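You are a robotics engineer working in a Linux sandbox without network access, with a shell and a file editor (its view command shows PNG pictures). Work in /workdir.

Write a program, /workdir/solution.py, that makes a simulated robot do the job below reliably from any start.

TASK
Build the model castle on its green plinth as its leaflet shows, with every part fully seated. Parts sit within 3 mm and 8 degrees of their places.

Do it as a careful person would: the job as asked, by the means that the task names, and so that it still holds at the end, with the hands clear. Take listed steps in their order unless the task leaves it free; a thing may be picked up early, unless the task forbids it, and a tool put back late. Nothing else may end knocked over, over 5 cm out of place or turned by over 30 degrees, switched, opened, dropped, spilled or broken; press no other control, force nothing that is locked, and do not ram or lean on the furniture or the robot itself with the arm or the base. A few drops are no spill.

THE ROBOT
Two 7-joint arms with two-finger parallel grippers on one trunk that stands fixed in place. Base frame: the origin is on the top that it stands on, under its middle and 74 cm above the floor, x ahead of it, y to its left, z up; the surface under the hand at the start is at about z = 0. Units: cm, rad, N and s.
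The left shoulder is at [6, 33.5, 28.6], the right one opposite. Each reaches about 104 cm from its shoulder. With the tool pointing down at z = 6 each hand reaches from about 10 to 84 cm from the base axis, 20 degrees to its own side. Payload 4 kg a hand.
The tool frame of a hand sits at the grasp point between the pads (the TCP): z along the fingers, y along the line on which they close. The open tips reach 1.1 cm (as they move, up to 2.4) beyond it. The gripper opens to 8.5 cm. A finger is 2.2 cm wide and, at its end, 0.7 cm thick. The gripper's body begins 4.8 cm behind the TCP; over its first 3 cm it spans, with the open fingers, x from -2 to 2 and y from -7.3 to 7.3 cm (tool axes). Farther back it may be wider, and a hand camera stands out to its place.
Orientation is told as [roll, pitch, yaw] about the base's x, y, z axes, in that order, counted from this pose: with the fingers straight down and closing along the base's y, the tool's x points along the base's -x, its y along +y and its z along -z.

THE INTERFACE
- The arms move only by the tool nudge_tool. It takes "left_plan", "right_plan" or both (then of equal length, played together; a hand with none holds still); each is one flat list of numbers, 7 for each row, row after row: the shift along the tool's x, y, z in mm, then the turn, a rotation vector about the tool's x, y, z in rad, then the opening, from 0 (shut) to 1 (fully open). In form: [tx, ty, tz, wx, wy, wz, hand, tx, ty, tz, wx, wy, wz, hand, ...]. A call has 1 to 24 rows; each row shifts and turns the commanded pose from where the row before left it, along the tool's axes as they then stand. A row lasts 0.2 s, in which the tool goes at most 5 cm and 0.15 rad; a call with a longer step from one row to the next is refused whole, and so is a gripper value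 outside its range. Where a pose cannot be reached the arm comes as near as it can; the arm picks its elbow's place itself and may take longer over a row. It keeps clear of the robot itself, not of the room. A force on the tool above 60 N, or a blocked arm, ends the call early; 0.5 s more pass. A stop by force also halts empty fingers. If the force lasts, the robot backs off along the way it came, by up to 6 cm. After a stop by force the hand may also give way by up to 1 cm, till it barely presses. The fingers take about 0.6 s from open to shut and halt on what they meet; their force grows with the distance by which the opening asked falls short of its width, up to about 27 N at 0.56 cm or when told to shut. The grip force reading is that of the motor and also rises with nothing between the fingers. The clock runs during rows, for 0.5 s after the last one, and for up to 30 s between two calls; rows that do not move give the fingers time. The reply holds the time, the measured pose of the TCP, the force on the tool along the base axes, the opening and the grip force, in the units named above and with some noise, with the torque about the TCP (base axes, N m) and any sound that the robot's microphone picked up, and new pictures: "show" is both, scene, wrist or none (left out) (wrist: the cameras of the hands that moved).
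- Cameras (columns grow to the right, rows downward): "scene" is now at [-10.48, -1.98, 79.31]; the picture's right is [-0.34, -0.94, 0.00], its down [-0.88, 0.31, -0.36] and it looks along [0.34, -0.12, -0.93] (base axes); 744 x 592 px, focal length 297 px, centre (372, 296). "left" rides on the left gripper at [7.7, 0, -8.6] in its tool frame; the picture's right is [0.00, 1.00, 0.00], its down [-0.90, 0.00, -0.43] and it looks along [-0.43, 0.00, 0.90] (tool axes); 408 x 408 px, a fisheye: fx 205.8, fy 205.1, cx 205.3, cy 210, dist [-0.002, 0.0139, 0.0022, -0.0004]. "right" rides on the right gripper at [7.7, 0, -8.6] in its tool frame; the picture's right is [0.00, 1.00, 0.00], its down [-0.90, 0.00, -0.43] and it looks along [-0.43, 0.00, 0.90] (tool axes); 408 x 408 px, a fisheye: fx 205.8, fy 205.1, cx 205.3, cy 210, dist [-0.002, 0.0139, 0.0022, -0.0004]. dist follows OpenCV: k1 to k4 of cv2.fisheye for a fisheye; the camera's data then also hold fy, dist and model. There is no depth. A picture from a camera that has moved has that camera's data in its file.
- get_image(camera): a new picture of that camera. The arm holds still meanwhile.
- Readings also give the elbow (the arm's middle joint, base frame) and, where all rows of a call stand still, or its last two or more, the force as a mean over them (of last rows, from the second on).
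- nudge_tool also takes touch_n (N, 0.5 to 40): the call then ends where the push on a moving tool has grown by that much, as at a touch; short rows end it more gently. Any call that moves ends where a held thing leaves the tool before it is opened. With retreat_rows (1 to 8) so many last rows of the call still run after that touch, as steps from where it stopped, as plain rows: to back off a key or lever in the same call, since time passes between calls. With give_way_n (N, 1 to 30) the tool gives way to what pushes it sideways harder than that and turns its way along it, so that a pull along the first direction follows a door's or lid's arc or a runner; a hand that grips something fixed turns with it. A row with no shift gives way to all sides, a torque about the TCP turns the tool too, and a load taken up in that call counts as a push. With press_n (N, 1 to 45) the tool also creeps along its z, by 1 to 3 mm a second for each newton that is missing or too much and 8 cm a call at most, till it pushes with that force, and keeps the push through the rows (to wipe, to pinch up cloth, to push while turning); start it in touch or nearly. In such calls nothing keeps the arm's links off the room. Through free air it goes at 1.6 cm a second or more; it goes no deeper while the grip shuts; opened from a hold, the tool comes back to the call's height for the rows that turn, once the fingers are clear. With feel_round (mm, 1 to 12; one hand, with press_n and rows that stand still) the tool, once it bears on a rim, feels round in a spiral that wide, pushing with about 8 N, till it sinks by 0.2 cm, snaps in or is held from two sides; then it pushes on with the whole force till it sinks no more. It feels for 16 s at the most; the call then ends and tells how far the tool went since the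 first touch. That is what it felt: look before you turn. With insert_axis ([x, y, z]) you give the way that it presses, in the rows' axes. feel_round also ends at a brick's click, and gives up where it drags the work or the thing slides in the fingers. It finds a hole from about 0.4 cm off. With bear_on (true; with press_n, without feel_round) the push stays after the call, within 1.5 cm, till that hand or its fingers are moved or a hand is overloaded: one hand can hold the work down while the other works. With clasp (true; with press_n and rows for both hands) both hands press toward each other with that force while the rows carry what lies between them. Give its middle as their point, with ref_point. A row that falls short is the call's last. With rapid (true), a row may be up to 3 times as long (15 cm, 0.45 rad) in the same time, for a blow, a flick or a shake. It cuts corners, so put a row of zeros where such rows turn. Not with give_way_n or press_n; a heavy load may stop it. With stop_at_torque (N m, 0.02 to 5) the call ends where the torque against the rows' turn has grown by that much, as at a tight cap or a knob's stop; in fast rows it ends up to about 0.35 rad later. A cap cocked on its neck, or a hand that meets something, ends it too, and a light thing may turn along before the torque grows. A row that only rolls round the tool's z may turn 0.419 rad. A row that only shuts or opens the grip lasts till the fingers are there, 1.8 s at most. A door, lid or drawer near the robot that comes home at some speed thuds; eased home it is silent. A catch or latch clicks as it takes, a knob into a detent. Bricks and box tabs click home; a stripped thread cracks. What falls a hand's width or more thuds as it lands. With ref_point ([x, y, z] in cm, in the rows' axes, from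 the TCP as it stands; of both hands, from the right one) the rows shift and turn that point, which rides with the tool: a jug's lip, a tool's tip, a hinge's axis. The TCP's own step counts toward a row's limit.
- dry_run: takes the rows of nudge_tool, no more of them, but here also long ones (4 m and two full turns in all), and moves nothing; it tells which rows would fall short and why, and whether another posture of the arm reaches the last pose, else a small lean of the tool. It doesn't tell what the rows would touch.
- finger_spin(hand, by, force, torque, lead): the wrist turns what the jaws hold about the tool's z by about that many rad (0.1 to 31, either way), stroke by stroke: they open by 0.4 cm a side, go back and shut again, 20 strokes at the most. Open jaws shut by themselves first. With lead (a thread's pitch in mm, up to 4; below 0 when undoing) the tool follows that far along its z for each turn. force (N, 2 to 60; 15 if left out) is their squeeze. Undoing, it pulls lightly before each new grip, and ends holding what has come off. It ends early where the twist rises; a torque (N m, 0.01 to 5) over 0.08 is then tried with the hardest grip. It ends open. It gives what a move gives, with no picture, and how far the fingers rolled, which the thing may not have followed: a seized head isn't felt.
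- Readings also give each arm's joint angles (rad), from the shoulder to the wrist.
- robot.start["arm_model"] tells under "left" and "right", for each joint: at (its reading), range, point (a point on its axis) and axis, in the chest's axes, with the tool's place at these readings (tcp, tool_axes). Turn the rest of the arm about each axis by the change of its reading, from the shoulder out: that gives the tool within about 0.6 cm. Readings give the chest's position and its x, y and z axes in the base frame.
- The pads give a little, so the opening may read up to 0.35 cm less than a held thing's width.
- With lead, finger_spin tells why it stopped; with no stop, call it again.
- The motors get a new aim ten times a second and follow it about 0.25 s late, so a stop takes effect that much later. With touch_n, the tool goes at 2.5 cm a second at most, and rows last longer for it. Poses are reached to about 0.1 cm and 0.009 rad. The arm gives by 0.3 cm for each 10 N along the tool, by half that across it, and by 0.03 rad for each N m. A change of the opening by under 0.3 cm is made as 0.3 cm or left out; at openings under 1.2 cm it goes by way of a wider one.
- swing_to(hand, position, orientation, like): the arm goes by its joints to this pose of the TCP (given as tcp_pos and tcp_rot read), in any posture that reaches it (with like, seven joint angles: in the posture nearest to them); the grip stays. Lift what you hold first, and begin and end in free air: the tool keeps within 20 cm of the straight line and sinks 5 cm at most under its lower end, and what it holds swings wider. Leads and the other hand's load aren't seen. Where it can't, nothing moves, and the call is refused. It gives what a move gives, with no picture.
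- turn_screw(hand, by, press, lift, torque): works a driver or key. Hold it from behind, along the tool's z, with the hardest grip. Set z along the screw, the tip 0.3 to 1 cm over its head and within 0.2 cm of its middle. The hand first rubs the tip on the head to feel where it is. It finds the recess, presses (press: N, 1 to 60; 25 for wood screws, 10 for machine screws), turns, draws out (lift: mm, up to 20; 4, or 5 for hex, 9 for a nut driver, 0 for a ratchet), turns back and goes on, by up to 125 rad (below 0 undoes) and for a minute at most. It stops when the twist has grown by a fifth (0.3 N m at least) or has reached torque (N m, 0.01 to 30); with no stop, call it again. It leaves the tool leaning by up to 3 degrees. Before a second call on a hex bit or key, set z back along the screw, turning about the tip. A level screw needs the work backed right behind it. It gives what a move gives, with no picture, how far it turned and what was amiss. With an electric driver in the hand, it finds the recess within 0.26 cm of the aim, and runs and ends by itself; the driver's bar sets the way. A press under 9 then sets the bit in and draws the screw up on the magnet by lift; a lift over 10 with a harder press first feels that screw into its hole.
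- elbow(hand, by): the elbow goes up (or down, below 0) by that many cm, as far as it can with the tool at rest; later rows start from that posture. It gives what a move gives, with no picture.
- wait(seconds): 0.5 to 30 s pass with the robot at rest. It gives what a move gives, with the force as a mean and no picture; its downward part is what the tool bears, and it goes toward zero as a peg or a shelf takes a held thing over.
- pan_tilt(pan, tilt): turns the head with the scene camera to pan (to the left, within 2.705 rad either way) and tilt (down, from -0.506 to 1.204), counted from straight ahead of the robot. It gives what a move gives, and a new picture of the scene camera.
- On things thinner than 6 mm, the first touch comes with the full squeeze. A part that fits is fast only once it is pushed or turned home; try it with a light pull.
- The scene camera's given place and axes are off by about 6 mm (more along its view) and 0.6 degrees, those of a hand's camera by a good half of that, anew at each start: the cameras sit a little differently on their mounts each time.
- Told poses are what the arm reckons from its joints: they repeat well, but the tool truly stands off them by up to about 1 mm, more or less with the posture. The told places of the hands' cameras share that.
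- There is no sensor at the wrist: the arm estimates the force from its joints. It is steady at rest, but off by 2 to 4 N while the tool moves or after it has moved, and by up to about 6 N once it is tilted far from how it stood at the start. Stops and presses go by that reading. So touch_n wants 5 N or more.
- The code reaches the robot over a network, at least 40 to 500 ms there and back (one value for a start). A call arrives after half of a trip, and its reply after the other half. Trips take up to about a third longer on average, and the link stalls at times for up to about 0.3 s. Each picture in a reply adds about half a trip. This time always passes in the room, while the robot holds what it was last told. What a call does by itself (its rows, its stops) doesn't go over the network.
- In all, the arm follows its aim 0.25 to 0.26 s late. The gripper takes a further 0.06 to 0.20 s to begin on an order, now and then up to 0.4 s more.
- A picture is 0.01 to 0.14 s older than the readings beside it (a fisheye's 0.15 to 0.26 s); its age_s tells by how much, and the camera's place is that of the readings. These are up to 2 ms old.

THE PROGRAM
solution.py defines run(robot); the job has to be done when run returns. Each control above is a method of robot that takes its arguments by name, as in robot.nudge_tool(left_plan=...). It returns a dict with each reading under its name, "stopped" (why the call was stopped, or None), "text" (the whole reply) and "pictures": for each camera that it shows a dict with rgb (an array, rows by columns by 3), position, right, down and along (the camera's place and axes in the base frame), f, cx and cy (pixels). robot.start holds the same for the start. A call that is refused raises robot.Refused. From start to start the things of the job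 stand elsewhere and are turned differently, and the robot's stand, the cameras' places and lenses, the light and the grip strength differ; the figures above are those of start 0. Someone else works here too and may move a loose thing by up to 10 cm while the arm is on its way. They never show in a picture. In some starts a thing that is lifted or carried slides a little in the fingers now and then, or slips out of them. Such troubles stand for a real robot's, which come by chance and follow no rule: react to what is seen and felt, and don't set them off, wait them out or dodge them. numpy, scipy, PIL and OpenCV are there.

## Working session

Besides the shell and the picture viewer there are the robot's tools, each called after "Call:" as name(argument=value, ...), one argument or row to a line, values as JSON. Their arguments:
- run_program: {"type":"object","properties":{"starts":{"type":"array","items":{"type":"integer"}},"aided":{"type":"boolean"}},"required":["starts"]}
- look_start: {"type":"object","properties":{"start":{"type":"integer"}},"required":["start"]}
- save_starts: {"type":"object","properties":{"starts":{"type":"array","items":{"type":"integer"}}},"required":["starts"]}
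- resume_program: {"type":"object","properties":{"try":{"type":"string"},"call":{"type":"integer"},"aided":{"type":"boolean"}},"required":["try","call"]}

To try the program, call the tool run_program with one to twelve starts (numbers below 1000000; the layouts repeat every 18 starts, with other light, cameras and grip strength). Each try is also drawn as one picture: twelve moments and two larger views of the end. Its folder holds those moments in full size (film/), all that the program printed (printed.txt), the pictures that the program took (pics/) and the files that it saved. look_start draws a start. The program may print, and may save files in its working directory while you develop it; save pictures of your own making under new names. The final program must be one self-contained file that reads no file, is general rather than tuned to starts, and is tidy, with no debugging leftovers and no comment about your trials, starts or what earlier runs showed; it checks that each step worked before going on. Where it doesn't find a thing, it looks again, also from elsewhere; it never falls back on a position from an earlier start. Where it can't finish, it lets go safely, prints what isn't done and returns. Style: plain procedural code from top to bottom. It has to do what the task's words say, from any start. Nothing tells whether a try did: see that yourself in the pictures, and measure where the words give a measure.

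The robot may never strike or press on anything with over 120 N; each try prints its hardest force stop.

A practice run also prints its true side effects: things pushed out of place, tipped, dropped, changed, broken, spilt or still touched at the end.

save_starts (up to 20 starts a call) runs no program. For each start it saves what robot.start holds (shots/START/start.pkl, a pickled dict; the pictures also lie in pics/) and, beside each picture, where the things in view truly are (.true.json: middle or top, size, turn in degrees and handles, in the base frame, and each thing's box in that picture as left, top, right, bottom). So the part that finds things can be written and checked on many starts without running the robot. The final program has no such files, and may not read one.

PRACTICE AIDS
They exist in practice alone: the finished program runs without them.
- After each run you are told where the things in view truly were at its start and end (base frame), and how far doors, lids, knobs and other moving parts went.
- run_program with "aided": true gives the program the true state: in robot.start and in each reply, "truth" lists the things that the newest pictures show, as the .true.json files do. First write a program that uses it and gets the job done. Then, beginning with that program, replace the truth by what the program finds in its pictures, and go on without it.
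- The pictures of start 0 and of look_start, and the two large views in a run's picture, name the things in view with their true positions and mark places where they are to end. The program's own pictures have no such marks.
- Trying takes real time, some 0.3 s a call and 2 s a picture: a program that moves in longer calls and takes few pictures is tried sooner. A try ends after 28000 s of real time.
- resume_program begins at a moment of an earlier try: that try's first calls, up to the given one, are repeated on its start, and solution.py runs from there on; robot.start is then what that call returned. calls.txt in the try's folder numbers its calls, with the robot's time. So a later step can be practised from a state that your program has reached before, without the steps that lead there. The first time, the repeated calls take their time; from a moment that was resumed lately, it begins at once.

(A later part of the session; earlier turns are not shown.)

```bash
cd /workdir && cat drops.py && python3 drops.py 2>&1 | tail -50; cat src/10_shapes.py | sed -n 1,185p
```

```text
import dev,glob,numpy as np,sys
rows=[]
for d in sorted(glob.glob('runs/0[123]*_start*')):
    try: L=dev.read(d)
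    except Exception: continue
    last=None
    for i,(n,kw,r) in enumerate(L):
        if not isinstance(r,dict) or 'left_grip_width' not in r: continue
        if 'left the tool' in str(r.get('stopped')):
            h=next(k for k in kw if k.endswith('_plan'))[:-5] if any(k.endswith('_plan') for k in kw) else kw.get('hand')
            if h is None or kw.get(h+'_plan',[0])[-1]!=0: continue
            p=np.array(r[h+'_tcp_pos'])
            # which part: nearest to tcp in the last truth before, at grip time
            j=i-1
            while j>0 and not(isinstance(L[j][2],dict) and L[j][2].get('pictures') is not None and L[j][0]=='get_image'): j-=1
            j=next(k for k in range(i-1,0,-1) if L[k][0]=='get_image')
            T=L[j][2].get('truth',[]); q=next(np.array(L[k][2][h+'_tcp_pos']) for k in range(j,0,-1) if h+'_tcp_pos' in L[k][2])
            T=[t for t in T if 'centre' in t and not any(w in t['name'] for w in('plinth','board','leaflet'))]
            if not T: continue
            t=min(T,key=lambda t:np.linalg.norm(t['centre']-q)); name=t['name']; others=[np.array(o['centre']) for k in range(max(0,i-40),i) for o in L[k][2].get('truth',[]) if o['name']==name and np.linalg.norm(np.array(o['centre'])-q)>8]
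            fin=None
            for k in range(i+3,min(i+60,len(L))):
                c=[o for o in L[k][2].get('truth',[]) if o['name']==name and all(np.linalg.norm(o['centre']-x)>1 for x in others)] if L[k][0]=='get_image' else []
                if c: fin=min(c,key=lambda o:np.linalg.norm(o['centre']-p)); break
            rows.append((name.split()[-1],round(p[2]),None if fin is None else round(np.linalg.norm(fin['centre'][:2]-p[:2])),None if fin is None else fin['tilt'],d[5:8]))
from itertools import groupby
for k,g in groupby(sorted(rows,key=lambda r:r[:2]),key=lambda r:r[0]): print(k,' '.join('z%d:%s/%s'%r[1:4] for r in g))
battlement z8:0/0 z8:0/0 z8:1/14 z8:0/17 z20:2/0 z22:0/0 z26:1/0 z27:None/None
flag z11:1/4 z11:10/90 z11:1/3 z15:8/90 z17:8/90 z17:5/90 z19:7/90
foot z7:3/0 z8:3/0 z8:2/90 z9:1/14 z9:2/0 z9:2/0 z11:1/0 z11:4/0 z12:2/0 z22:8/90 z35:8/90
gate z12:20/0 z14:1/0 z20:29/0 z20:2/0
keep z10:1/90 z12:1/0 z13:3/0 z19:6/90 z20:13/90 z21:8/90
portcullis z14:None/None z15:4/98 z16:0/0 z18:None/None z18:None/None z20:5/96 z21:2/75 z21:0/90 z21:4/77 z22:None/None z26:9/90 z27:30/90
roof z8:0/0 z8:1/0 z20:1/0
top z9:1/0 z9:0/0 z10:0/0 z12:4/0
turret z8:0/0 z8:0/0 z9:2/180 z9:7/180 z9:1/0 z13:2/180 z14:4/0 z16:6/0 z21:4/85
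wall z7:1/90 z8:None/None z10:1/0 z10:4/0 z12:5/108 z14:0/0 z14:11/90 z14:17/90 z20:2/0 z20:0/0 z24:12/90
# ---------------------------------------------------------------- shapes
# A shape is made of solids that are added or cut away in turn. Its origin is the middle of its
# underside. A solid is a square or round column, given by its levels: (z, length, width).

VOXEL = 0.1


def column(*levels, at=(0, 0), round=False, cut=False, pose=np.eye(4)):
    return Record(levels=np.array(levels, float), pose=shift(*at) @ pose, round=round, cut=cut)


def block(length, width, bottom, top, **options):
    return column((bottom, length, width), (top, length, width), **options)


def drum(*levels, **options):
    return column(*[(z, diameter, diameter) for z, diameter in levels], round=True, **options)


def merlons(places, length, width, bottom, rows=(0,), height=0.6):
    return [block(length, width, bottom, bottom + height, at=(x, y)) for x in places for y in rows]


def inside(solids, points):
    result = np.zeros(points.shape[:-1], bool)
    for solid in solids:
        x, y, z = np.moveaxis(apply(inv(solid.pose), points), -1, 0)
        heights, lengths, widths = solid.levels.T
        u, v = 2 * x / np.interp(z, heights, lengths), 2 * y / np.interp(z, heights, widths)
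        within = np.hypot(u, v) if solid.round else np.maximum(abs(u), abs(v))
        result[(within < 1) & (z > heights[0]) & (z < heights[-1])] = not solid.cut
    return result


def sharp_edges(solids, step):
    """Points along the real edges of a shape, with each edge's direction and its way out."""
    ends = []
    for solid in solids:
        if solid.round:
            angles = np.linspace(0, 2 * np.pi, max(8, int(np.pi * solid.levels[:, 1].max() / step)) + 1)
            outline = np.c_[np.cos(angles), np.sin(angles)] / (1 + np.cos(angles[1] / 2)) * 2
        else:
            outline = np.array([(1, 1), (-1, 1), (-1, -1), (1, -1), (1, 1)])
        rings = [apply(solid.pose, np.c_[outline * size / 2, np.full(len(outline), z)]) for z, *size in solid.levels]
        ends += [pair for ring in rings for pair in zip(ring, ring[1:])]
        if not solid.round:
            ends += [pair for low, high in zip(rings, rings[1:]) for pair in zip(low[1:], high[1:])]
    points, along = [], []
    for a, b in ends:
        if norm(b - a) > 0.12:
            count = max(1, round(norm(b - a) / step))
            points += [a + (b - a) * (k + 0.5) / count for k in range(count)]
            along += [unit(b - a)] * count
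    points, along = np.array(points), np.array(along)
    across = unit(np.cross(along, [0.31, 0.52, 0.8]))
    angles = np.linspace(0, 2 * np.pi, 24, endpoint=False)[:, None, None]
    probes = np.cos(angles) * across + np.sin(angles) * np.cross(along, across)
    filled = inside(solids, points + 0.08 * probes)
    share, out = filled.mean(0), -unit((probes * filled[..., None]).sum(0))
    real = (share > 0.05) & (share < 0.95) & (abs(share - 0.5) > 0.07)
    real[[pair[1] for pair in cKDTree(points).query_pairs(0.03)]] = False
    return points[real], along[real], out[real]


def round_sides(solids, step):
    """Heights on the round solids that stand on the shape's axis, with radius and its slope."""
    sides = []
    for solid in solids:
        if solid.round and not solid.cut and np.allclose(solid.pose, np.eye(4)):
            for (z0, d0, _), (z1, d1, _) in zip(solid.levels, solid.levels[1:]):
                count = round((z1 - z0) / step)
                sides += [(z0 + (z1 - z0) * s, (d0 + (d1 - d0) * s) / 2, (d1 - d0) / (z1 - z0) / 2)
                          for s in (np.arange(count) + 0.5) / max(count, 1)]
    return np.array(sides).reshape(-1, 3)


def make_shape(solids, step=0.3, colour=None, **facts):
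    """A shape with its voxels, its edges and points on its skin."""
    corners = np.vstack([apply(s.pose, [(length / 2 * x, width / 2 * y, z) for x in (-1, 1) for y in (-1, 1)])
                         for s in solids if not s.cut for z, length, width in s.levels])
    bounds = np.c_[corners.min(0), corners.max(0)]
    cells = np.stack(np.meshgrid(*[np.arange(a - VOXEL / 2, b + VOXEL, VOXEL) for a, b in bounds], indexing="ij"), -1)
    voxels = inside(solids, cells.astype(np.float32))
    surface = cells[voxels & ~ndimage.binary_erosion(voxels)]
    skin = surface[np.unique(np.round(surface / 0.4), axis=0, return_index=True)[1]]
    edges = sharp_edges(solids, step)
    return Record(solids=solids, bounds=bounds, middle=bounds.mean(1), voxels=voxels, edges=edges,
                  sides=round_sides(solids, step), skin=np.vstack([skin, edges[0]]), colour=colour, **facts)


def wall(length, count):
    merlon = length / (2 * count - 1)
    return [block(length - 0.3, 1.2, 0, 0.6), block(length, 1.2, 0.6, 4.0),
            *merlons(np.linspace(merlon - length, length - merlon, count) / 2, merlon, 1.2, 4.0)]


def boss(bottom, **options):
    return drum((bottom, 3.1), (bottom + 0.65, 3.1), (bottom + 0.8, 2.8), **options)


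ROUND = 24  # the turns that stand for a round part's symmetry
BOARD_MIDDLE, BOARD_SIZE, BOARD_TOP = np.array([0.0, 3.0]), np.array([76.0, 31.0]), 0.9
TABLE_SIZE = np.array([122.0, 84.0])
SHELF_FRONT, SHELF_UNDERSIDE = 20.5, 65.5  # a wall shelf hangs over the table behind the plinth
PLINTH_TOP, POCKET_DEPTH = 2.2, 0.6

PLINTH = make_shape([
    block(23, 15, -1.3, 0),
    block(16.88, 1.28, -0.6, 0, at=(0, 5.1), cut=True), block(4.08, 4.08, -0.6, 0, at=(0, 1.2), cut=True),
    block(11.08, 1.68, -0.6, 0, at=(0, -3.6), cut=True),
    *[block(1.28, 4.88, -0.6, 0, at=(x, 1.6), cut=True) for x in (-8, 8)],
    *[boss(0, at=(x, -3.6)) for x in (-8, 8)]], step=0.4)

LEAFLET = make_shape([block(42, 0.1, 0, 30.2)], step=1.0)
LEAFLET_LEAN, LEAFLET_FOOT = 0.523, 0.42

# The ways in which a part can rest, as turns from upright.
UPRIGHT, ON_FACE, ON_END, ON_HEAD = np.eye(4), turn(x=np.pi / 2), turn(y=np.pi / 2), turn(x=np.pi)
X, Y, Z = range(3)

# turns: how many times a part looks the same in a full turn; pinches: axes and widths to hold it by.
SHAPES = {
    "short wall": make_shape(
        wall(5.1, 4), colour="grey", turns=2,
        rests=(UPRIGHT, ON_FACE, ON_END, ON_HEAD), pinches=((Y, 1.2), (X, 5.1), (Z, 4.6))),
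    "long wall": make_shape(
        wall(17.1, 10), colour="grey", turns=2, rests=(UPRIGHT, ON_FACE, ON_HEAD), pinches=((Y, 1.2), (Z, 4.6))),
    "keep": make_shape(
        [block(4, 4, 0, 7.4), column((7.4, 3, 3), (8.05, 3, 3), (8.2, 2.7, 2.7)),
         *[block(0.4, 0.1, 4.65, 6.15, cut=True, pose=turn(z=k * np.pi / 2) @ shift(y=1.95)) for k in range(4)]],
        colour="grey", turns=4, rests=(UPRIGHT, ON_FACE, ON_HEAD), pinches=((Y, 4.0),)),
    "gate": make_shape(
        [block(11, 1.6, 0, 6), *merlons((-5.17, -3.9, 3.9, 5.17), 0.66, 1.6, 6),
         block(3.3, 1.6, 0, 2.55, cut=True), block(4.3, 0.5, 0, 6, cut=True),
         drum((-0.8, 3.3), (0.8, 3.3), cut=True, pose=shift(z=2.55) @ turn(x=np.pi / 2))],
        colour="grey", turns=2, rests=(UPRIGHT, ON_FACE), pinches=((Y, 1.6), (Z, 6.6))),
    "portcullis": make_shape(
        [block(4.2, 0.4, 0, 7.3), *[block(0.35, 0.4, 0, 0.5, at=(x, 0), cut=True) for x in np.arange(-2.5, 3) * 0.65]],
        colour="black", turns=2, rests=(UPRIGHT, ON_FACE, ON_END), pinches=((Y, 0.4), (X, 4.2))),
    "gatehouse top": make_shape(
        [block(6.2, 2.6, 0, 2.5), *merlons(np.linspace(-2.77, 2.77, 5), 0.66, 0.5, 2.5, rows=(-1.05, 1.05)),
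         block(6.2, 1.7, 0, 0.8, cut=True), block(4.3, 0.5, 0.8, 2.2, cut=True)],
        colour="white", turns=2, rests=(UPRIGHT, ON_FACE, ON_END, ON_HEAD), pinches=((X, 6.2), (Y, 2.6), (Z, 3.1))),
    "tower foot": make_shape(
        [drum((0, 4.4), (3.6, 4.4)), boss(3.6), drum((0, 3.16), (3, 3.16), cut=True)],
        colour="grey", turns=ROUND, rests=(UPRIGHT, ON_FACE, ON_HEAD), pinches=((Y, 4.4),)),
    "turret": make_shape(
        [drum((0, 4.4), (2.8, 4.4), (3.2, 5), (3.6, 5)), boss(3.6), drum((0, 3.16), (3, 3.16), cut=True)],
        colour="white", turns=ROUND, rests=(UPRIGHT, ON_FACE, ON_HEAD), pinches=((Y, 5.0), (Y, 4.4))),
    "roof": make_shape(
        [drum((0, 4.8), (1, 4.8), (4.2, 0.1)), drum((0, 3.16), (0.9, 3.16), cut=True)],
        colour="blue", turns=ROUND, rests=(UPRIGHT, turn(x=2.2)), pinches=((Y, 4.8),)),
    "battlement": make_shape(
        [block(4.6, 4.6, 0, 1.3), *merlons((-1.97, -0.66, 0.66, 1.97), 0.66, 0.66, 1.3, rows=(-1.97, 1.97)),
         *merlons((-1.97, 1.97), 0.66, 0.66, 1.3, rows=(-0.66, 0.66)), drum((1.3, 1.2), (2.7, 1.2)),
         drum((1.2, 0.6), (2.7, 0.6), cut=True), block(3.1, 3.1, 0, 0.8, cut=True)],
        colour="white", turns=4, rests=(UPRIGHT, ON_FACE, turn(x=2.75)), pinches=((Y, 4.6),)),
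    "flag": make_shape(
        [drum((0, 0.5), (5.3, 0.5)),
         column((0.2, 1.4, 0.1), (2.15, 0.05, 0.1), pose=shift(z=4.3) @ turn(y=np.pi / 2))],
        step=0.2, colour="red", turns=1, rests=(UPRIGHT, ON_FACE, inv(ON_FACE)), pinches=((Y, 0.5), (X, 0.5))),
}

# Parts that can't stand alone begin in holders.
HOLDERS = {"portcullis": make_shape([block(3.2, 1.6, 0, 1.3)]), "flag": make_shape([block(2.2, 2.2, 0, 1.5)])}

# The leaflet's steps in their order: the part, the earlier step that it goes on (None for the plinth),
# where its underside sits on that, and how far it slides into or over it.
STEPS = [
    ("short wall", None, shift(-8, 1.6, -0.6) @ turn(z=np.pi / 2), 0.6),
    ("short wall", None, shift(8, 1.6, -0.6) @ turn(z=np.pi / 2), 0.6),
    ("long wall", None, shift(0, 5.1, -0.6), 0.6),
    ("keep", None, shift(0, 1.2, -0.6), 0.6),
    ("gate", None, shift(0, -3.6, -0.6), 0.6),
    ("portcullis", 4, shift(), 6.0),
    ("gatehouse top", 4, shift(z=5.2), 2.1),
    ("tower foot", None, shift(-8, -3.6, 0), 0.8),
    ("tower foot", None, shift(8, -3.6, 0), 0.8),
    ("turret", 7, shift(z=3.6), 0.8),
    ("turret", 8, shift(z=3.6), 0.8),
    ("roof", 9, shift(z=3.6), 0.8),
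    ("roof", 10, shift(z=3.6), 0.8),
    ("battlement", 3, shift(z=7.4), 0.8),
    ("flag", 13, shift(z=1.2), 1.5),
]
```

```bash
cd /workdir && cat src/20_edges.py src/50_looking.py; cat devrun.py; cat t44.py rp.py seatstat3.py
```

```text
# ---------------------------------------------------------------- fitting shapes to pictures

def make_view(picture, camera):
    """A picture with its camera's told pose."""
    told = frame(picture["right"], picture["down"], picture["along"], picture["position"])
    told[:3, :3] = Rotation.from_matrix(told[:3, :3]).as_matrix()
    return Record(rgb=np.asarray(picture["rgb"]), told=told, camera=camera, dist=picture.get("dist"),
                  focal=np.array([picture["f"], picture.get("fy", picture["f"])]),
                  centre=np.array([picture["cx"], picture["cy"]]), blockers=[],
                  smooth=cv2.GaussianBlur(np.asarray(picture["rgb"], np.float32), (0, 0), 0.6))


def camera_pose(view):
    return view.told @ S.mount[view.camera]


def project(view, points):
    """The pixels at which a view shows points."""
    local = apply(inv(camera_pose(view)), points)
    if view.dist is None:
        return local[..., :2] / np.maximum(local[..., 2:], 1e-3) * view.focal + view.centre
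    off = np.hypot(local[..., 0], local[..., 1]) + 1e-9
    angle = np.arctan2(off, local[..., 2])
    bent = angle * np.polyval([*view.dist[::-1], 1], np.minimum(angle, 1.6) ** 2)
    return local[..., :2] * (bent / off)[..., None] * view.focal + view.centre


def sample(image, pixels):
    """The image's values at pixels, which may lie between its own."""
    flat = pixels.reshape(-1, 2).astype(np.float32)
    rows = np.resize(flat, (len(flat) // 1024 + 1, 1024, 2))
    values = cv2.remap(image, rows, None, cv2.INTER_LINEAR, borderMode=cv2.BORDER_REPLICATE)
    return values.reshape(-1, *image.shape[2:])[:len(flat)].reshape(pixels.shape[:-1] + image.shape[2:])


def colours_at(view, points):
    return sample(view.smooth, project(view, points))


def in_picture(view, pixels, margin=4):
    size = np.array(view.rgb.shape[1::-1])
    within = ((pixels > margin) & (pixels < size - margin)).all(-1)
    return within if view.dist is None else within & (norm(pixels - view.centre) < 226 - margin)


def crossing(box, points, eye):
    """Where the lines from points to the eye enter and leave a box, as shares of their length."""
    way = eye - points
    reach = (box.T[:, None] - points) / np.where(abs(way) < 1e-9, 1e-9, way)
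    return np.maximum(reach.min(0).max(-1), 0), np.minimum(reach.max(0).min(-1), 1)


def behind(shape, points, eye):
    """Which points (in the shape's frame) the shape hides from the eye."""
    enter, leave = crossing(shape.bounds, points, eye)
    hidden = enter < leave
    if hidden.any():
        start, way = points[hidden], eye - points[hidden]
        count = int(((leave - enter)[hidden] * norm(way)).max() / 0.15) + 2
        shares = np.linspace(enter[hidden], leave[hidden], count)[..., None]
        cells = ((start + way * shares - shape.bounds[:, 0]) / VOXEL + 1).astype(int)
        cells = np.clip(cells, 0, np.array(shape.voxels.shape) - 1)
        hidden[hidden] = shape.voxels[cells[..., 0], cells[..., 1], cells[..., 2]].any(0)
    return hidden


def outline(shape, eye):
    """The edges and round sides that an eye (in the shape's frame) sees: points and directions."""
    points, along, out = shape.edges
    if len(shape.sides):
        z, radius, slope = np.tile(shape.sides, (2, 1)).T
        cosine = (radius + slope * (eye[2] - z)) / (np.hypot(*eye[:2]) + 1e-9)
        angle = np.arctan2(eye[1], eye[0]) + np.arccos(np.clip(cosine, -1, 1)) * np.repeat([1, -1], len(z) // 2)
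        radial = np.c_[np.cos(angle), np.sin(angle), 0 * angle]
        rim = abs(cosine) < 1
        points = np.vstack([points, (radial * radius[:, None] + UP * z[:, None])[rim]])
        along = np.vstack([along, unit(radial * slope[:, None] + UP)[rim]])
        out = np.vstack([out, unit(radial - UP * slope[:, None])[rim]])
    seen = ~behind(shape, points + 0.11 * out, eye)
    return points[seen], along[seen], out[seen]


def unblocked(view, points, others=()):
    """Which points the view shows, in spite of the hands and of other things (shape, pose)."""
    eye = camera_pose(view)[:3, 3]
    clear = in_picture(view, project(view, points))
    for boxes, pose in view.blockers:
        local, local_eye = apply(inv(pose), points), apply(inv(pose), eye)
        for box in boxes:
            enter, leave = crossing(box, local, local_eye)
            clear &= enter >= leave
    for shape, pose in others:
        clear[clear] = ~behind(shape, apply(inv(pose), points[clear]), apply(inv(pose), eye))
    return clear


def seen_edges(view, shape, pose, others=()):
    points, along, out = outline(shape, apply(inv(pose), camera_pose(view)[:3, 3]))
    clear = unblocked(view, apply(pose, points + 0.11 * out), others)
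    return points[clear], along[clear], out[clear]


def redness(rgb):
    return np.minimum(rgb @ np.float32([1, -2, 1]), rgb @ np.float32([2, -2, 0])).clip(0)


def match_edges(view, pose, edges, reach, red=False):
    """Looks across each edge for the picture's nearest strong edge, up to reach pixels away.

    For a red thing, only an edge counts that is red on its inner side.
    Gives the points, how each moves across its edge in the picture when it moves in space
    (pixels per cm), the offset of what was found (pixels) and the weight of that find.
    """
    points = apply(pose, edges[0])
    pixels = project(view, points)
    rates = np.stack([project(view, points + axis) - pixels for axis in np.eye(3) * 0.01], 1) * 100
    along = np.einsum("ni,nij->nj", edges[1] @ pose[:3, :3].T, rates)
    length, along = norm(along), unit(along)
    across = along[:, ::-1] * (1, -1)
    offsets = np.arange(-reach - 1, reach + 1.1, 0.5)
    spots = pixels[:, None] + across[:, None] * offsets[:, None]
    profile = sum(sample(view.smooth, spots + along[:, None] * k) for k in (-1, 0, 1)) / 3
    rates = np.einsum("nij,nj->ni", rates, across)
    slope = norm(profile[:, 2:] - profile[:, :-2])
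    if red:
        level, outward = np.maximum(redness(profile), 6), np.sign((edges[2] @ pose[:3, :3].T * rates).sum(1))
        slope = 3 * np.maximum((level[:, :-2] - level[:, 2:]) * outward[:, None], 0)
    slope = slope / (norm(profile[:, 1:-1]) + 90)
    left, middle, right = slope[:, :-2], slope[:, 1:-1], slope[:, 2:]
    places = offsets[2:-2] + 0.25 * (right - left) / np.maximum(2 * middle - left - right, 1e-6)
    peaks = ((middle > left) & (middle >= right)) * middle / (middle + 0.03) / (1 + (offsets[2:-2] / reach * 1.5) ** 2)
    best = np.arange(len(points)), peaks.argmax(1)
    weight = (peaks[best] > 0) * middle[best] ** 2 / (middle[best] ** 2 + 0.02 ** 2) * np.minimum(length / 8, 1)
    return points, rates, np.where(weight > 0, places[best], 0), weight


def twist_rows(points, rates, origin):
    return np.hstack([rates, np.cross(points - origin, rates)])


def robust(offsets, scale):
    return 1 / (1 + (offsets / scale) ** 2) ** 2


def solve(rows, offsets, weights, spread, pull, scale):
    """A robust least-squares step; spread and pull are the prior's widths and where its middle lies."""
    step = np.zeros(rows.shape[1])
    for k in range(4):
        weighted = rows.T * weights * robust(offsets - rows @ step, scale * (1 if k else 2))
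        stiffness = weighted @ rows + np.diag(np.asarray(spread) ** -2.0)
        step = np.linalg.solve(stiffness, weighted @ offsets + pull * np.asarray(spread) ** -2.0)
    return step


def fit_pose(shape, pose, views, spread, reaches, others=(), prior=None, axes=np.eye(3)):
    """Fits a shape's pose to the edges in views.

    spread is how far it may shift and turn from the prior along the axes (columns). The result's
    support is the share of its edges that the pictures confirm.
    """
    prior = pose if prior is None else prior
    both = np.kron(np.eye(2), axes)
    support, edges = 0.0, None
    for k, reach in enumerate(reaches):
        if k % 2 == 0:
            edges = [seen_edges(view, shape, pose, others) for view in views]
        found = [match_edges(view, pose, e, reach, shape.colour == "red") for view, e in zip(views, edges) if len(e[0])]
        if not found:
            break
        points, rates, offsets, weights = (np.concatenate(a) for a in zip(*found))
        middle = apply(pose, shape.middle)
        rows = twist_rows(points, rates, middle) @ both
        pull = np.r_[apply(prior, shape.middle) - middle, rotvec(prior @ inv(pose))] @ both
        step = solve(rows, offsets, weights, spread, pull, max(reach / 3, 0.7))
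        support = (weights * robust(offsets - rows @ step, 1.2)).sum() / (len(weights) + 10)
        step = both @ step
        pose = shift(*middle + step[:3]) @ turn(*step[3:]) @ shift(*-middle) @ pose
    return Record(pose=pose, support=support)


def best_supported(shape, starts, *details):
    """The best of the fits from several poses."""
    return max((fit_pose(shape, start, *details) for start in starts), key=lambda fit: fit.support)


def calibrate(views, reaches=(9, 9, 5, 5, 3, 2, 2)):
    """Finds the plinth's exact pose and how each camera really sits on its mount."""
    cameras = list(S.mount)
    spread = np.r_[3, 3, 0.03, 0.001, 0.001, 0.1, np.tile([0.3, 0.3, 0.5, 0.008, 0.008, 0.008], len(cameras)),
                   np.tile([0.04] * 3 + [0.001] * 3, len(views))]
    for reach in reaches:
        rows, offsets, weights = [], [], []
        for k, view in enumerate(views):
            points, along, _ = seen_edges(view, PLINTH, S.plinth)
            top = abs(points[:, 2]) < 0.01
            if top.sum() < 30:
                continue
            points, rates, offset, weight = match_edges(view, S.plinth, (points[top], along[top]), reach)
            camera = camera_pose(view)
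            by_camera = -twist_rows(apply(inv(camera), points), rates @ camera[:3, :3], 0)
            row = np.zeros((len(points), 1 + len(cameras) + len(views), 6))
            row[:, 0] = twist_rows(points, rates, S.plinth[:3, 3])
            row[:, 1 + cameras.index(view.camera)] = row[:, 1 + len(cameras) + k] = by_camera
            rows.append(row.reshape(len(points), -1))
            offsets.append(offset)
            weights.append(weight)
        pull = np.zeros((1 + len(cameras) + len(views), 6))
        pull[0, 2:5] = PLINTH_TOP - S.plinth[2, 3], *swing(S.plinth[:3, 2], UP)[:2]
        pull[1:1 + len(cameras)] = [-np.r_[S.mount[c][:3, 3], rotvec(S.mount[c])] for c in cameras]
        rows, offsets, weights = np.vstack(rows), np.concatenate(offsets), np.concatenate(weights)
        step = solve(rows, offsets, weights, spread, pull.ravel(), max(reach / 3, 0.7)).reshape(-1, 6)
        S.plinth = shift(*step[0, :3]) @ turned(S.plinth, step[0, 3:])
        for camera, change in zip(cameras, step[1:]):
            S.mount[camera] = S.mount[camera] @ shift(*change[:3]) @ turn(*change[3:])


# ---------------------------------------------------------------- looking

CLEAR_VIEW = 0.23  # from the tool's z to the middle of what a hand's camera sees beside the fingers
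FIXED_BOXES = np.array([[(2, 10), (29, 37), (0, 33)], [(2, 10), (-37, -29), (0, 33)],
                        [(-12, 8.5), (-2.6, 2.6), (5, 10.5)], [(-4, 4), (-4, 4), (0, 5)]])


def arm_blockers(hand, own_camera):
    """An arm as boxes that block a camera's view."""
    boxes = hand_boxes(opening(hand))
    points = arm_pose(hand, joints_of(hand))[1]
    ends = [points[1], points[3], points[5], apply(tool(hand), [0, 0, -19])]
    links = [(np.array([[(-4.5, 4.5), (-4.5, 4.5), (-4, norm(b - a) + 4)]]), shift(*a) @ turn(*swing(UP, unit(b - a))))
             for a, b in zip(ends, ends[1:])]
    return [(boxes[:9], tool(hand)), links[0]] if own_camera else [(boxes, tool(hand)), *links]


def photograph(camera):
    """A new view, which knows what of the robot stood in its way."""
    view = make_view(S.robot.get_image(camera=camera)["pictures"][camera], camera)
    view.blockers = [(FIXED_BOXES, np.eye(4))] + [b for hand in HANDS for b in arm_blockers(hand, hand == camera)]
    return view


def overview(pans):
    """Views of the head camera."""
    views = []
    for pan in pans:
        order("pan_tilt", pan=pan, tilt=1.2)
        views.append(photograph("scene"))
    return views


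def look_from(hand, eye, target, rolls=np.arange(12) * np.pi / 6):
    """Takes a hand's camera to eye, turned to target; gives its view, or None if it can't get there."""
    raise_elbow(hand)
    aim = turn(*swing(-UP, unit(target - eye)))
    goals = [aim @ pointing_down((0, 0, 0), roll) @ turn(y=CLEAR_VIEW) for roll in rolls]
    goals = [shift(*eye - apply(goal, S.camera_place[hand])) @ goal for goal in goals]
    points, boxes = obstacles(hand), hand_boxes(opening(hand))
    tree = cKDTree(points)
    for goal in sorted(goals, key=lambda goal: norm(rotvec(inv(S.command[hand]) @ goal))):
        if min(box_gap(boxes, goal, points), ground_gap(boxes, goal)) > 2.9 and reach(hand, goal, tree):
            start, path = S.command[hand], find_route(hand, goal)
            if path and play(hand, path):
                view = photograph(hand)
                view.way_back = [start, *path][-2::-1]
                return view
    return None


def find_plinth(views):
    """The plinth's rough pose: where its outline best fits the green in the views; None if nowhere."""
    spots = np.stack(np.meshgrid(np.arange(0, 70, 0.4), np.arange(-55, 55, 0.4), PLINTH_TOP, indexing="ij"), -1)
    flat = spots.reshape(-1, 3)
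    seen = np.array([unblocked(view, flat) for view in views])
    green = np.array([tints(colours_at(view, flat))[:, 1] > 0.25 for view in views])
    votes = (((green - 0.5) * seen).sum(0) / (seen.sum(0) + 0.1)).reshape(spots.shape[:2])
    around = np.stack(np.meshgrid(*[np.arange(-42, 43) * 0.4] * 2, 0, indexing="ij"), -1)[:, :, 0]
    best = Record(score=0.3, pose=None)
    for yaw in np.arange(-0.6, 0.61, 0.03) - np.pi / 2:
        beyond = (abs(apply(turn(z=-yaw), around)[..., :2]) - PLINTH.bounds[:2, 1]).max(-1)
        pattern = np.where(beyond < 0, 1.0, np.where(beyond < 2, -1.0, 0.0))
        scores = cv2.filter2D(votes, -1, pattern).ravel() * 2 / abs(pattern).sum()
        if scores.max() > best.score:
            best = Record(score=scores.max(), pose=shift(*flat[scores.argmax()]) @ turn(z=yaw))
    return best.pose


def find_leaflet(views):
    """The leaflet's pose; it leans on its stand somewhere behind the board."""
    spread, from_head = (2, 2, 0.003, 0.0003, 0.0003, 0.05), [view for view in views if view.camera == "scene"]
    leaning = S.plinth @ shift(z=LEAFLET_FOOT - PLINTH_TOP) @ turn(x=-LEAFLET_LEAN)
    starts = [shift(*S.plinth[:3, :2] @ (u, v)) @ leaning for u in np.arange(-9, 10, 3) for v in (20, 23, 26)]
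    rough = best_supported(LEAFLET, starts, from_head, spread, (10, 10, 6, 4)).pose
    starts = [shift(x) @ rough for x in (-1.5, -0.7, 0, 0.7)]
    return best_supported(LEAFLET, starts, views, spread, (8, 5, 4, 3, 2)).pose


def on_table(u, v, z):
    """A point given to the right of the table's middle, behind it and over it."""
    return apply(S.table, (u, v, z - PLINTH_TOP))


def view_plinth(hand):
    """Views of the plinth from three sides."""
    views = [look_from(hand, on_table(7 * np.sin(roll), -6 * np.cos(roll), 23), S.plinth[:3, 3], (roll,))
             for roll in SIDE[hand] * np.array([0.3, 1.7, 3.1])]
    return [view for view in views if view]


def view_table(offset=0.0, height=26.0):
    """Views from a grid over the table, each from the hand that can get there."""
    across, back = np.arange(-49, 50, 14) + offset, np.arange(-24, 25, 12) + offset / 2
    spots = [on_table(u, v, 0) for k, u in enumerate(across) for v in back[::1 if k % 2 else -1]]
    views = []
    for hand, reach_over, slant in (("left", 0, 0), ("right", 30, 0), ("right", 0, 1), ("left", 30, 0), ("left", 0, 1)):
        park(OTHER[hand])
        for spot in [p for p in spots if SIDE[hand] * p[1] > -reach_over]:
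            away = spot - (6, SIDE[hand] * 33, 0)
            if slant and norm(away) > 25:
                continue
            eye = spot + UP * height + slant * 14 * unit(away + (8, 0, 0))
            view = look_from(hand, eye, spot)
            if view:
                views.append(view)
                spots = [p for p in spots if p is not spot]
    return views
"""dev harness: from devrun import run"""
import sys,os,time,pickle,traceback; sys.path.insert(0,'/workdir')
os.environ.setdefault('OMP_NUM_THREADS','1'); os.environ.setdefault('OPENBLAS_NUM_THREADS','1')
import build as _build, dev
import numpy as np
OPT=dict(cached=True,steps=None,overlay=True)
_f=None; _t0=time.time(); _n=[0]
def _fmt(a):
    if isinstance(a,(float,np.floating)): return '%.2f'%a
    if isinstance(a,np.ndarray) and a.ndim==1: return '['+' '.join(('%.2f' if abs(a).max()>0.06 else '%.3f')%x for x in a)+']'
    if isinstance(a,(list,tuple)): return '('+' '.join(_fmt(x) for x in a)+')'
    return str(a)
LAST=[None]
def dbg(*a,show=None,quiet=False):
    global _f
    if quiet: LAST[0]=a[1]; return
    if _f is None: _f=open('dbg.txt','w')
    tag=''
    if show is not None and OPT['overlay']:
        os.makedirs('ov',exist_ok=True); _n[0]+=1; v,things=show; tag=' <ov%d>'%_n[0]
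        pickle.dump(({k:x for k,x in vars(v).items() if k!='smooth'},[(next((n for n,q in SHAPES.items() if q is sh),'plinth'),p) for sh,p in things],dict(S.mount),S.plinth,dict(S.wood),
            [(p.name,p.pose) for p in S.parts],S.robot.truth,{h:(tool(h),opening(h)) for h in HANDS}),open('ov/%d.pkl'%_n[0],'wb'))
    _f.write('%4d %4.0f | '%(S.robot.n,time.time()-_t0)+' '.join(_fmt(x) for x in a)[:400]+tag+'\n'); _f.flush()
_build.load(globals())
exec(open('/workdir/devinit.py').read())
def wrap(a,p=2*np.pi): return (a+p/2)%p-p/2
def truth_of(part,pose):
    c=apply(pose,part.shape.middle)
    T=[t for t in S.robot.truth if TRUE.get(t['name'])==part.name]
    return min(T,key=lambda t:norm(t['centre']-c)) if T else None
def truth_error(part,pose=None,step=None):
    pose=seat_of(step) if step is not None else part.pose if pose is None else pose
    t=truth_of(part,pose)
    if t is None: return 'T?'
    e=apply(pose,part.shape.middle)-t['centre']
    yaw=np.degrees(np.arctan2(pose[1,0],pose[0,0])); tilt=np.degrees(np.arccos(np.clip(pose[2,2],-1,1)))
    return 'T%s yaw%+.0f tilt %.0f/%s'%('['+' '.join('%.2f'%x for x in e)+']',wrap(yaw-t['yaw'],360/min(part.shape.turns,4)) if part.shape.turns<5 else 0,tilt,t['tilt'])
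_real_run,_survey,_find_parts=run,survey,find_parts
def _load(s):
    V,st=pickle.load(open('/workdir/cache/survey%d.pkl'%(s%18),'rb'))
    for k in ('plinth','mount','wood','leaflet'): setattr(S,k,st[k])
    for v in V: v.smooth=cv2.GaussianBlur(np.float32(v.rgb),(0,0),.6)
    S.table=S.plinth; S.leaflet=find_leaflet(V)
    return V
def survey():
    s=START
    if OPT['cached'] and 36<=s<54 and os.path.exists('/workdir/cache/survey%d.pkl'%(s%18)):
        V=_load(s); park('left'); park('right'); return V
    V=_survey()
    if 36<=s<54:
        W=[Record(**{k:x for k,x in vars(v).items() if k!='smooth'}) for v in V]
        pickle.dump((W,{k:getattr(S,k) for k in ('plinth','mount','wood','leaflet')}),open('/workdir/cache/survey%d.pkl'%(s%18),'wb'))
    return V
def run(robot):
    global START
    START=int(os.getcwd().split('start')[-1])
    try: _real_run(dev.Log(robot))
    except Exception:
        dbg('CRASH',traceback.format_exc()[-380:]); print(traceback.format_exc()[-250:]); dump_state('crash.pkl')
    print('built',len(S.built),'calls',S.robot.n,'real',round(time.time()-_t0))
def dump_state(name):
    def strip(p): return {k:x for k,x in vars(p).items() if k not in('shape','views')}
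    idx=lambda q: next((i for i,p in enumerate(S.parts) if p is q),None)
    st={k:x for k,x in vars(S).items() if k not in('robot','parts','holders','held','built','reading')}
    pickle.dump((st,{k:x for k,x in S.reading.items() if k!='pictures'},[strip(p) for p in S.parts],[(next(n for n,q in HOLDERS.items() if q is h.shape),h.pose) for h in S.holders],
        {h:idx(p) for h,p in S.held.items()},{k:idx(p) for k,p in S.built.items()}),open(name,'wb'))
def load_state(name):
    st,S.reading,parts,holders,held,built=pickle.load(open(name,'rb')); vars(S).update(st)
    S.parts=[Record(**{'misses':0,'by_its_edge':False,**p},shape=SHAPES[p['name']],views=[]) for p in parts]; S.holders=[Record(shape=HOLDERS[n],pose=p) for n,p in holders]
    S.held={h:None if i is None else S.parts[i] for h,i in held.items()}; S.built={k:S.parts[i] for k,i in built.items()}
def _trouble_init(self,*a):
    Exception.__init__(self,*a)
    if isinstance(getattr(S,'robot',None),dev.Log): dbg('TROUBLE',*a); TROUBLES.append(a[0]); dump_state('state%d.pkl'%S.robot.n)
Trouble.__init__=_trouble_init
def prepare():
    c='/workdir/cache/grips.pkl'; import hashlib,inspect as I
    key=hashlib.md5((open('/workdir/src/10_shapes.py').read()+open('/workdir/src/60_planning.py').read().split('def symmetries')[0]+open('/workdir/src/40_arm.py').read().split('def tip_reach')[1].split('def box_points')[0]).encode()).hexdigest()
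    try: k,G=pickle.load(open(c,'rb')); assert k==key
    except Exception:
        G={n:_grips(sh) for n,sh in SHAPES.items()}; pickle.dump((key,G),open(c+str(os.getpid()),'wb')); os.replace(c+str(os.getpid()),c)
    for n,sh in SHAPES.items(): sh.grips=G[n]
_grips=grips
def grips(shape):
    if not hasattr(shape,'grips'): prepare()
    return shape.grips
# ---- scenarios (scen.json): a subset of steps, then trials with an injected slide or drop
import json
PEND=[None]
_build_all,_steps_left,_close_on,_travel=build,steps_left,close_on,travel
SUBSET=[None]
def steps_left(): return [s for s in _steps_left() if SUBSET[0] is None or s in SUBSET[0]]
def close_on(hand,part,grip,to_ground=False):
    t=PEND[0]
    if not(t and 'slide' in t and STEPS[t['step']][0]==part.name): return _close_on(hand,part,grip,to_ground)
    PEND[0]=None; x,z,a=t['slide']; sl=shift(x=x,z=z)@turn(y=a)
    _close_on(hand,part,Record(**{**vars(grip),'pose':grip.pose@inv(sl)}))
    part.in_hand=part.as_taken=inv(sl)@part.as_taken; part.grip=grip; dbg('INJECT slide',x,z,a)
def travel(hand,goal,then=(),margin=1.5):
    t=PEND[0]; part=S.held[hand]
    if not(t and 'drop' in t and part and STEPS[t['step']][0]==part.name): return _travel(hand,goal,then,margin)
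    PEND[0]=None
    if 'via' in t: _travel(hand,shift(*on_table(*t['via'],0)[:2]-S.command[hand][:2,3],max(0,goal[2,3]-S.command[hand][2,3]))@S.command[hand])
    path=find_route(hand,goal,then,margin,tidy=False); k=max(1,int(len(path)*t['drop']))
    if k>1: play(hand,path[:k-1])
    dbg('INJECT drop',tool(hand)[:3,3]-S.plinth[:3,3])
    w=opening(hand); S.held[hand]=None; play(hand,path[k-1:k+1],w+.6); S.held[hand]=part
    set_fingers(hand,0); order('wait',seconds=1)
FORCE=[0]; _take=take
def take(part,pick):
    if FORCE[0] and (PEND[0] is None or 'drop' not in PEND[0]):
        FORCE[0]-=1; dbg('INJECT drag',truth_of(part,part.pose)['centre']); return drag(part,steps_left()[0])
    return _take(part,pick)
def verdict(step):
    if step not in S.built: return 'NOT BUILT'
    S.robot.get_image(camera='scene'); return truth_error(S.built[step],None,step)
def build():
    sc=json.load(open('/workdir/scen.json')).get(str(START)) if os.path.exists('/workdir/scen.json') else None
    if not sc: return _build_all()
    bad=set(); global work_on
    def limited(step,real=work_on):
        if len(TROUBLES)>=4 and len(set(TROUBLES[-4:]))==1: raise GiveUp
        real(step)
    work_on=limited
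    for t in sc['trials']:
        if STEPS[t['step']][1] in bad: bad.add(t['step']); continue
        if t['step'] in S.built: unbuild(t['step'])
        SUBSET[0]=[s for s in sc['steps'] if s<=t['step'] and s not in bad]; n=S.robot.n; PEND[0]=t; FORCE[0]=t.get('drag',0); TROUBLES.clear()
        try: _build_all()
        except GiveUp: pass
        dbg('TRIAL',t,S.robot.n-n,verdict(t['step']))
        if t['step'] not in S.built:
            bad.add(t['step']); clear_away()
class GiveUp(Exception): pass
TROUBLES=[]
_check_castle=check_castle
def check_castle(hand,steps):
    if SUBSET[0] is not None and sys._getframe(1).f_code.co_name=='work_on' and SUBSET[0][-1]!=14 and not S.disturbed: return
    _check_castle(hand,steps)
from rp import *
run='036_start304'; boot(run,16); print(S.plinth[:3,3],[S.mount[h][:3,3] for h in HANDS],[rotvec(S.mount[h])*1000 for h in HANDS]); build_to(14); loose_parts()[0].pose=None
P0=S.plinth.copy()
def dbg(*a,**k):
    if a[0]=='plinth' or a[0]=='seat' and a[1] in(11,12,0,1): print('  ',*[D._fmt(x) for x in a])
D.dbg=dbg
for ns in ([874,877,879,881],[916,918,920,923],[982,985,987,991],[1026,1028,1030,1033],[1066,1069,1072,1075]):
    V=[load_view(run,n,0 if ns[0]<950 else 5.5) for n in ns]; print(ns); sight_plinth(V)
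    for st in (12,11,1,0):
        if astray(st,V) is not None: print('   ASTRAY',st)
"""offline replay helpers from a run's pictures (no readings)"""
from plantest import *
import json,glob
np.set_printoptions(precision=2,suppress=True,linewidth=200)
D.truth_error=lambda *a:''
def pic_numbers(run): return sorted({int(f.split('/')[-1].split('_')[0]) for f in glob.glob('runs/%s/pics/*.json'%run)})
def load_view(run,n,width=6.0):
    f=[f for f in glob.glob('runs/%s/pics/%03d_*.json'%(run,n)) if 'true' not in f][0]; j=json.load(open(f)); cam=f.split('_')[-1][:-5]
    j['rgb']=cv2.imread(f.replace('.json','.png'))[...,::-1].copy(); v=make_view(j,cam); v.n=n
    v.blockers=[(FIXED_BOXES,np.eye(4))]
    if cam!='scene':
        v.tool=v.told@inv(frame((0,1,0),(-.902,0,-.431),(-.431,0,.902),(7.7,0,-8.6))); v.blockers.append((hand_boxes(width)[:9],v.tool))
    return v
def boot(run,layout,last=150):
    setup(layout); S.mount={c:np.eye(4) for c in (*HANDS,'scene')}; S.told=set()
    V=[load_view(run,n,8.5) for n in pic_numbers(run) if 3<n<last]; V=[v for v in V if v.camera!='scene'][:44]
    calibrate(V); S.table=S.plinth; measure_wood(V); return V
def build_to(k):
    for step in range(k):
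        part=[p for p in loose_parts() if p.name==STEPS[step][0]][0]; part.pose=seat_of(step); S.built[step]=part
    for p in S.parts: p.views=[]; p.rating=.7; p.searches=p.misses=0; p.last_seen=None
import glob,re,numpy as np,collections
R=collections.defaultdict(list)
for f in sorted(glob.glob('runs/029*/dbg.txt')+glob.glob('runs/03[1-9]*/dbg.txt')):
    L=open(f).read().split('\n')
    for i,l in enumerate(L):
        m=re.search(r'\| seat (\d+) (\d+) (\S+) (\S+) (\S+) (\S+) (\S+) (\S+) T\[(.*?)\] yaw(\S+) tilt \S+/(\S+)',l)
        if m:
            st,nv=int(m[1]),int(m[2]); a,b,off,dist=map(float,m.group(3,4,5,6)); e=np.array(m[9].split(),float); tilt=float(m[11])
            bad=np.linalg.norm(e)>.33 or tilt>4; un='UNSEATED' in L[i+1] if nv>2 else None
            if nv>2: R[st].append((a,b,off,dist,bad,un,f[5:17]))
            if nv>2 and bad!=un: print('MISMATCH',f[5:17],l[:130])
for st in sorted(R):
    A=np.array([r[:4] for r in R[st] if not r[4]]); print(st,len(A),'sup min %.2f med %.2f'%(A[:,0].min(),np.median(A[:,0])),'ratio max %.2f'%(A[:,1]/A[:,0]).max(),'off max %.2f dist max %.2f'%(A[:,2].max(),A[:,3].max()))
```

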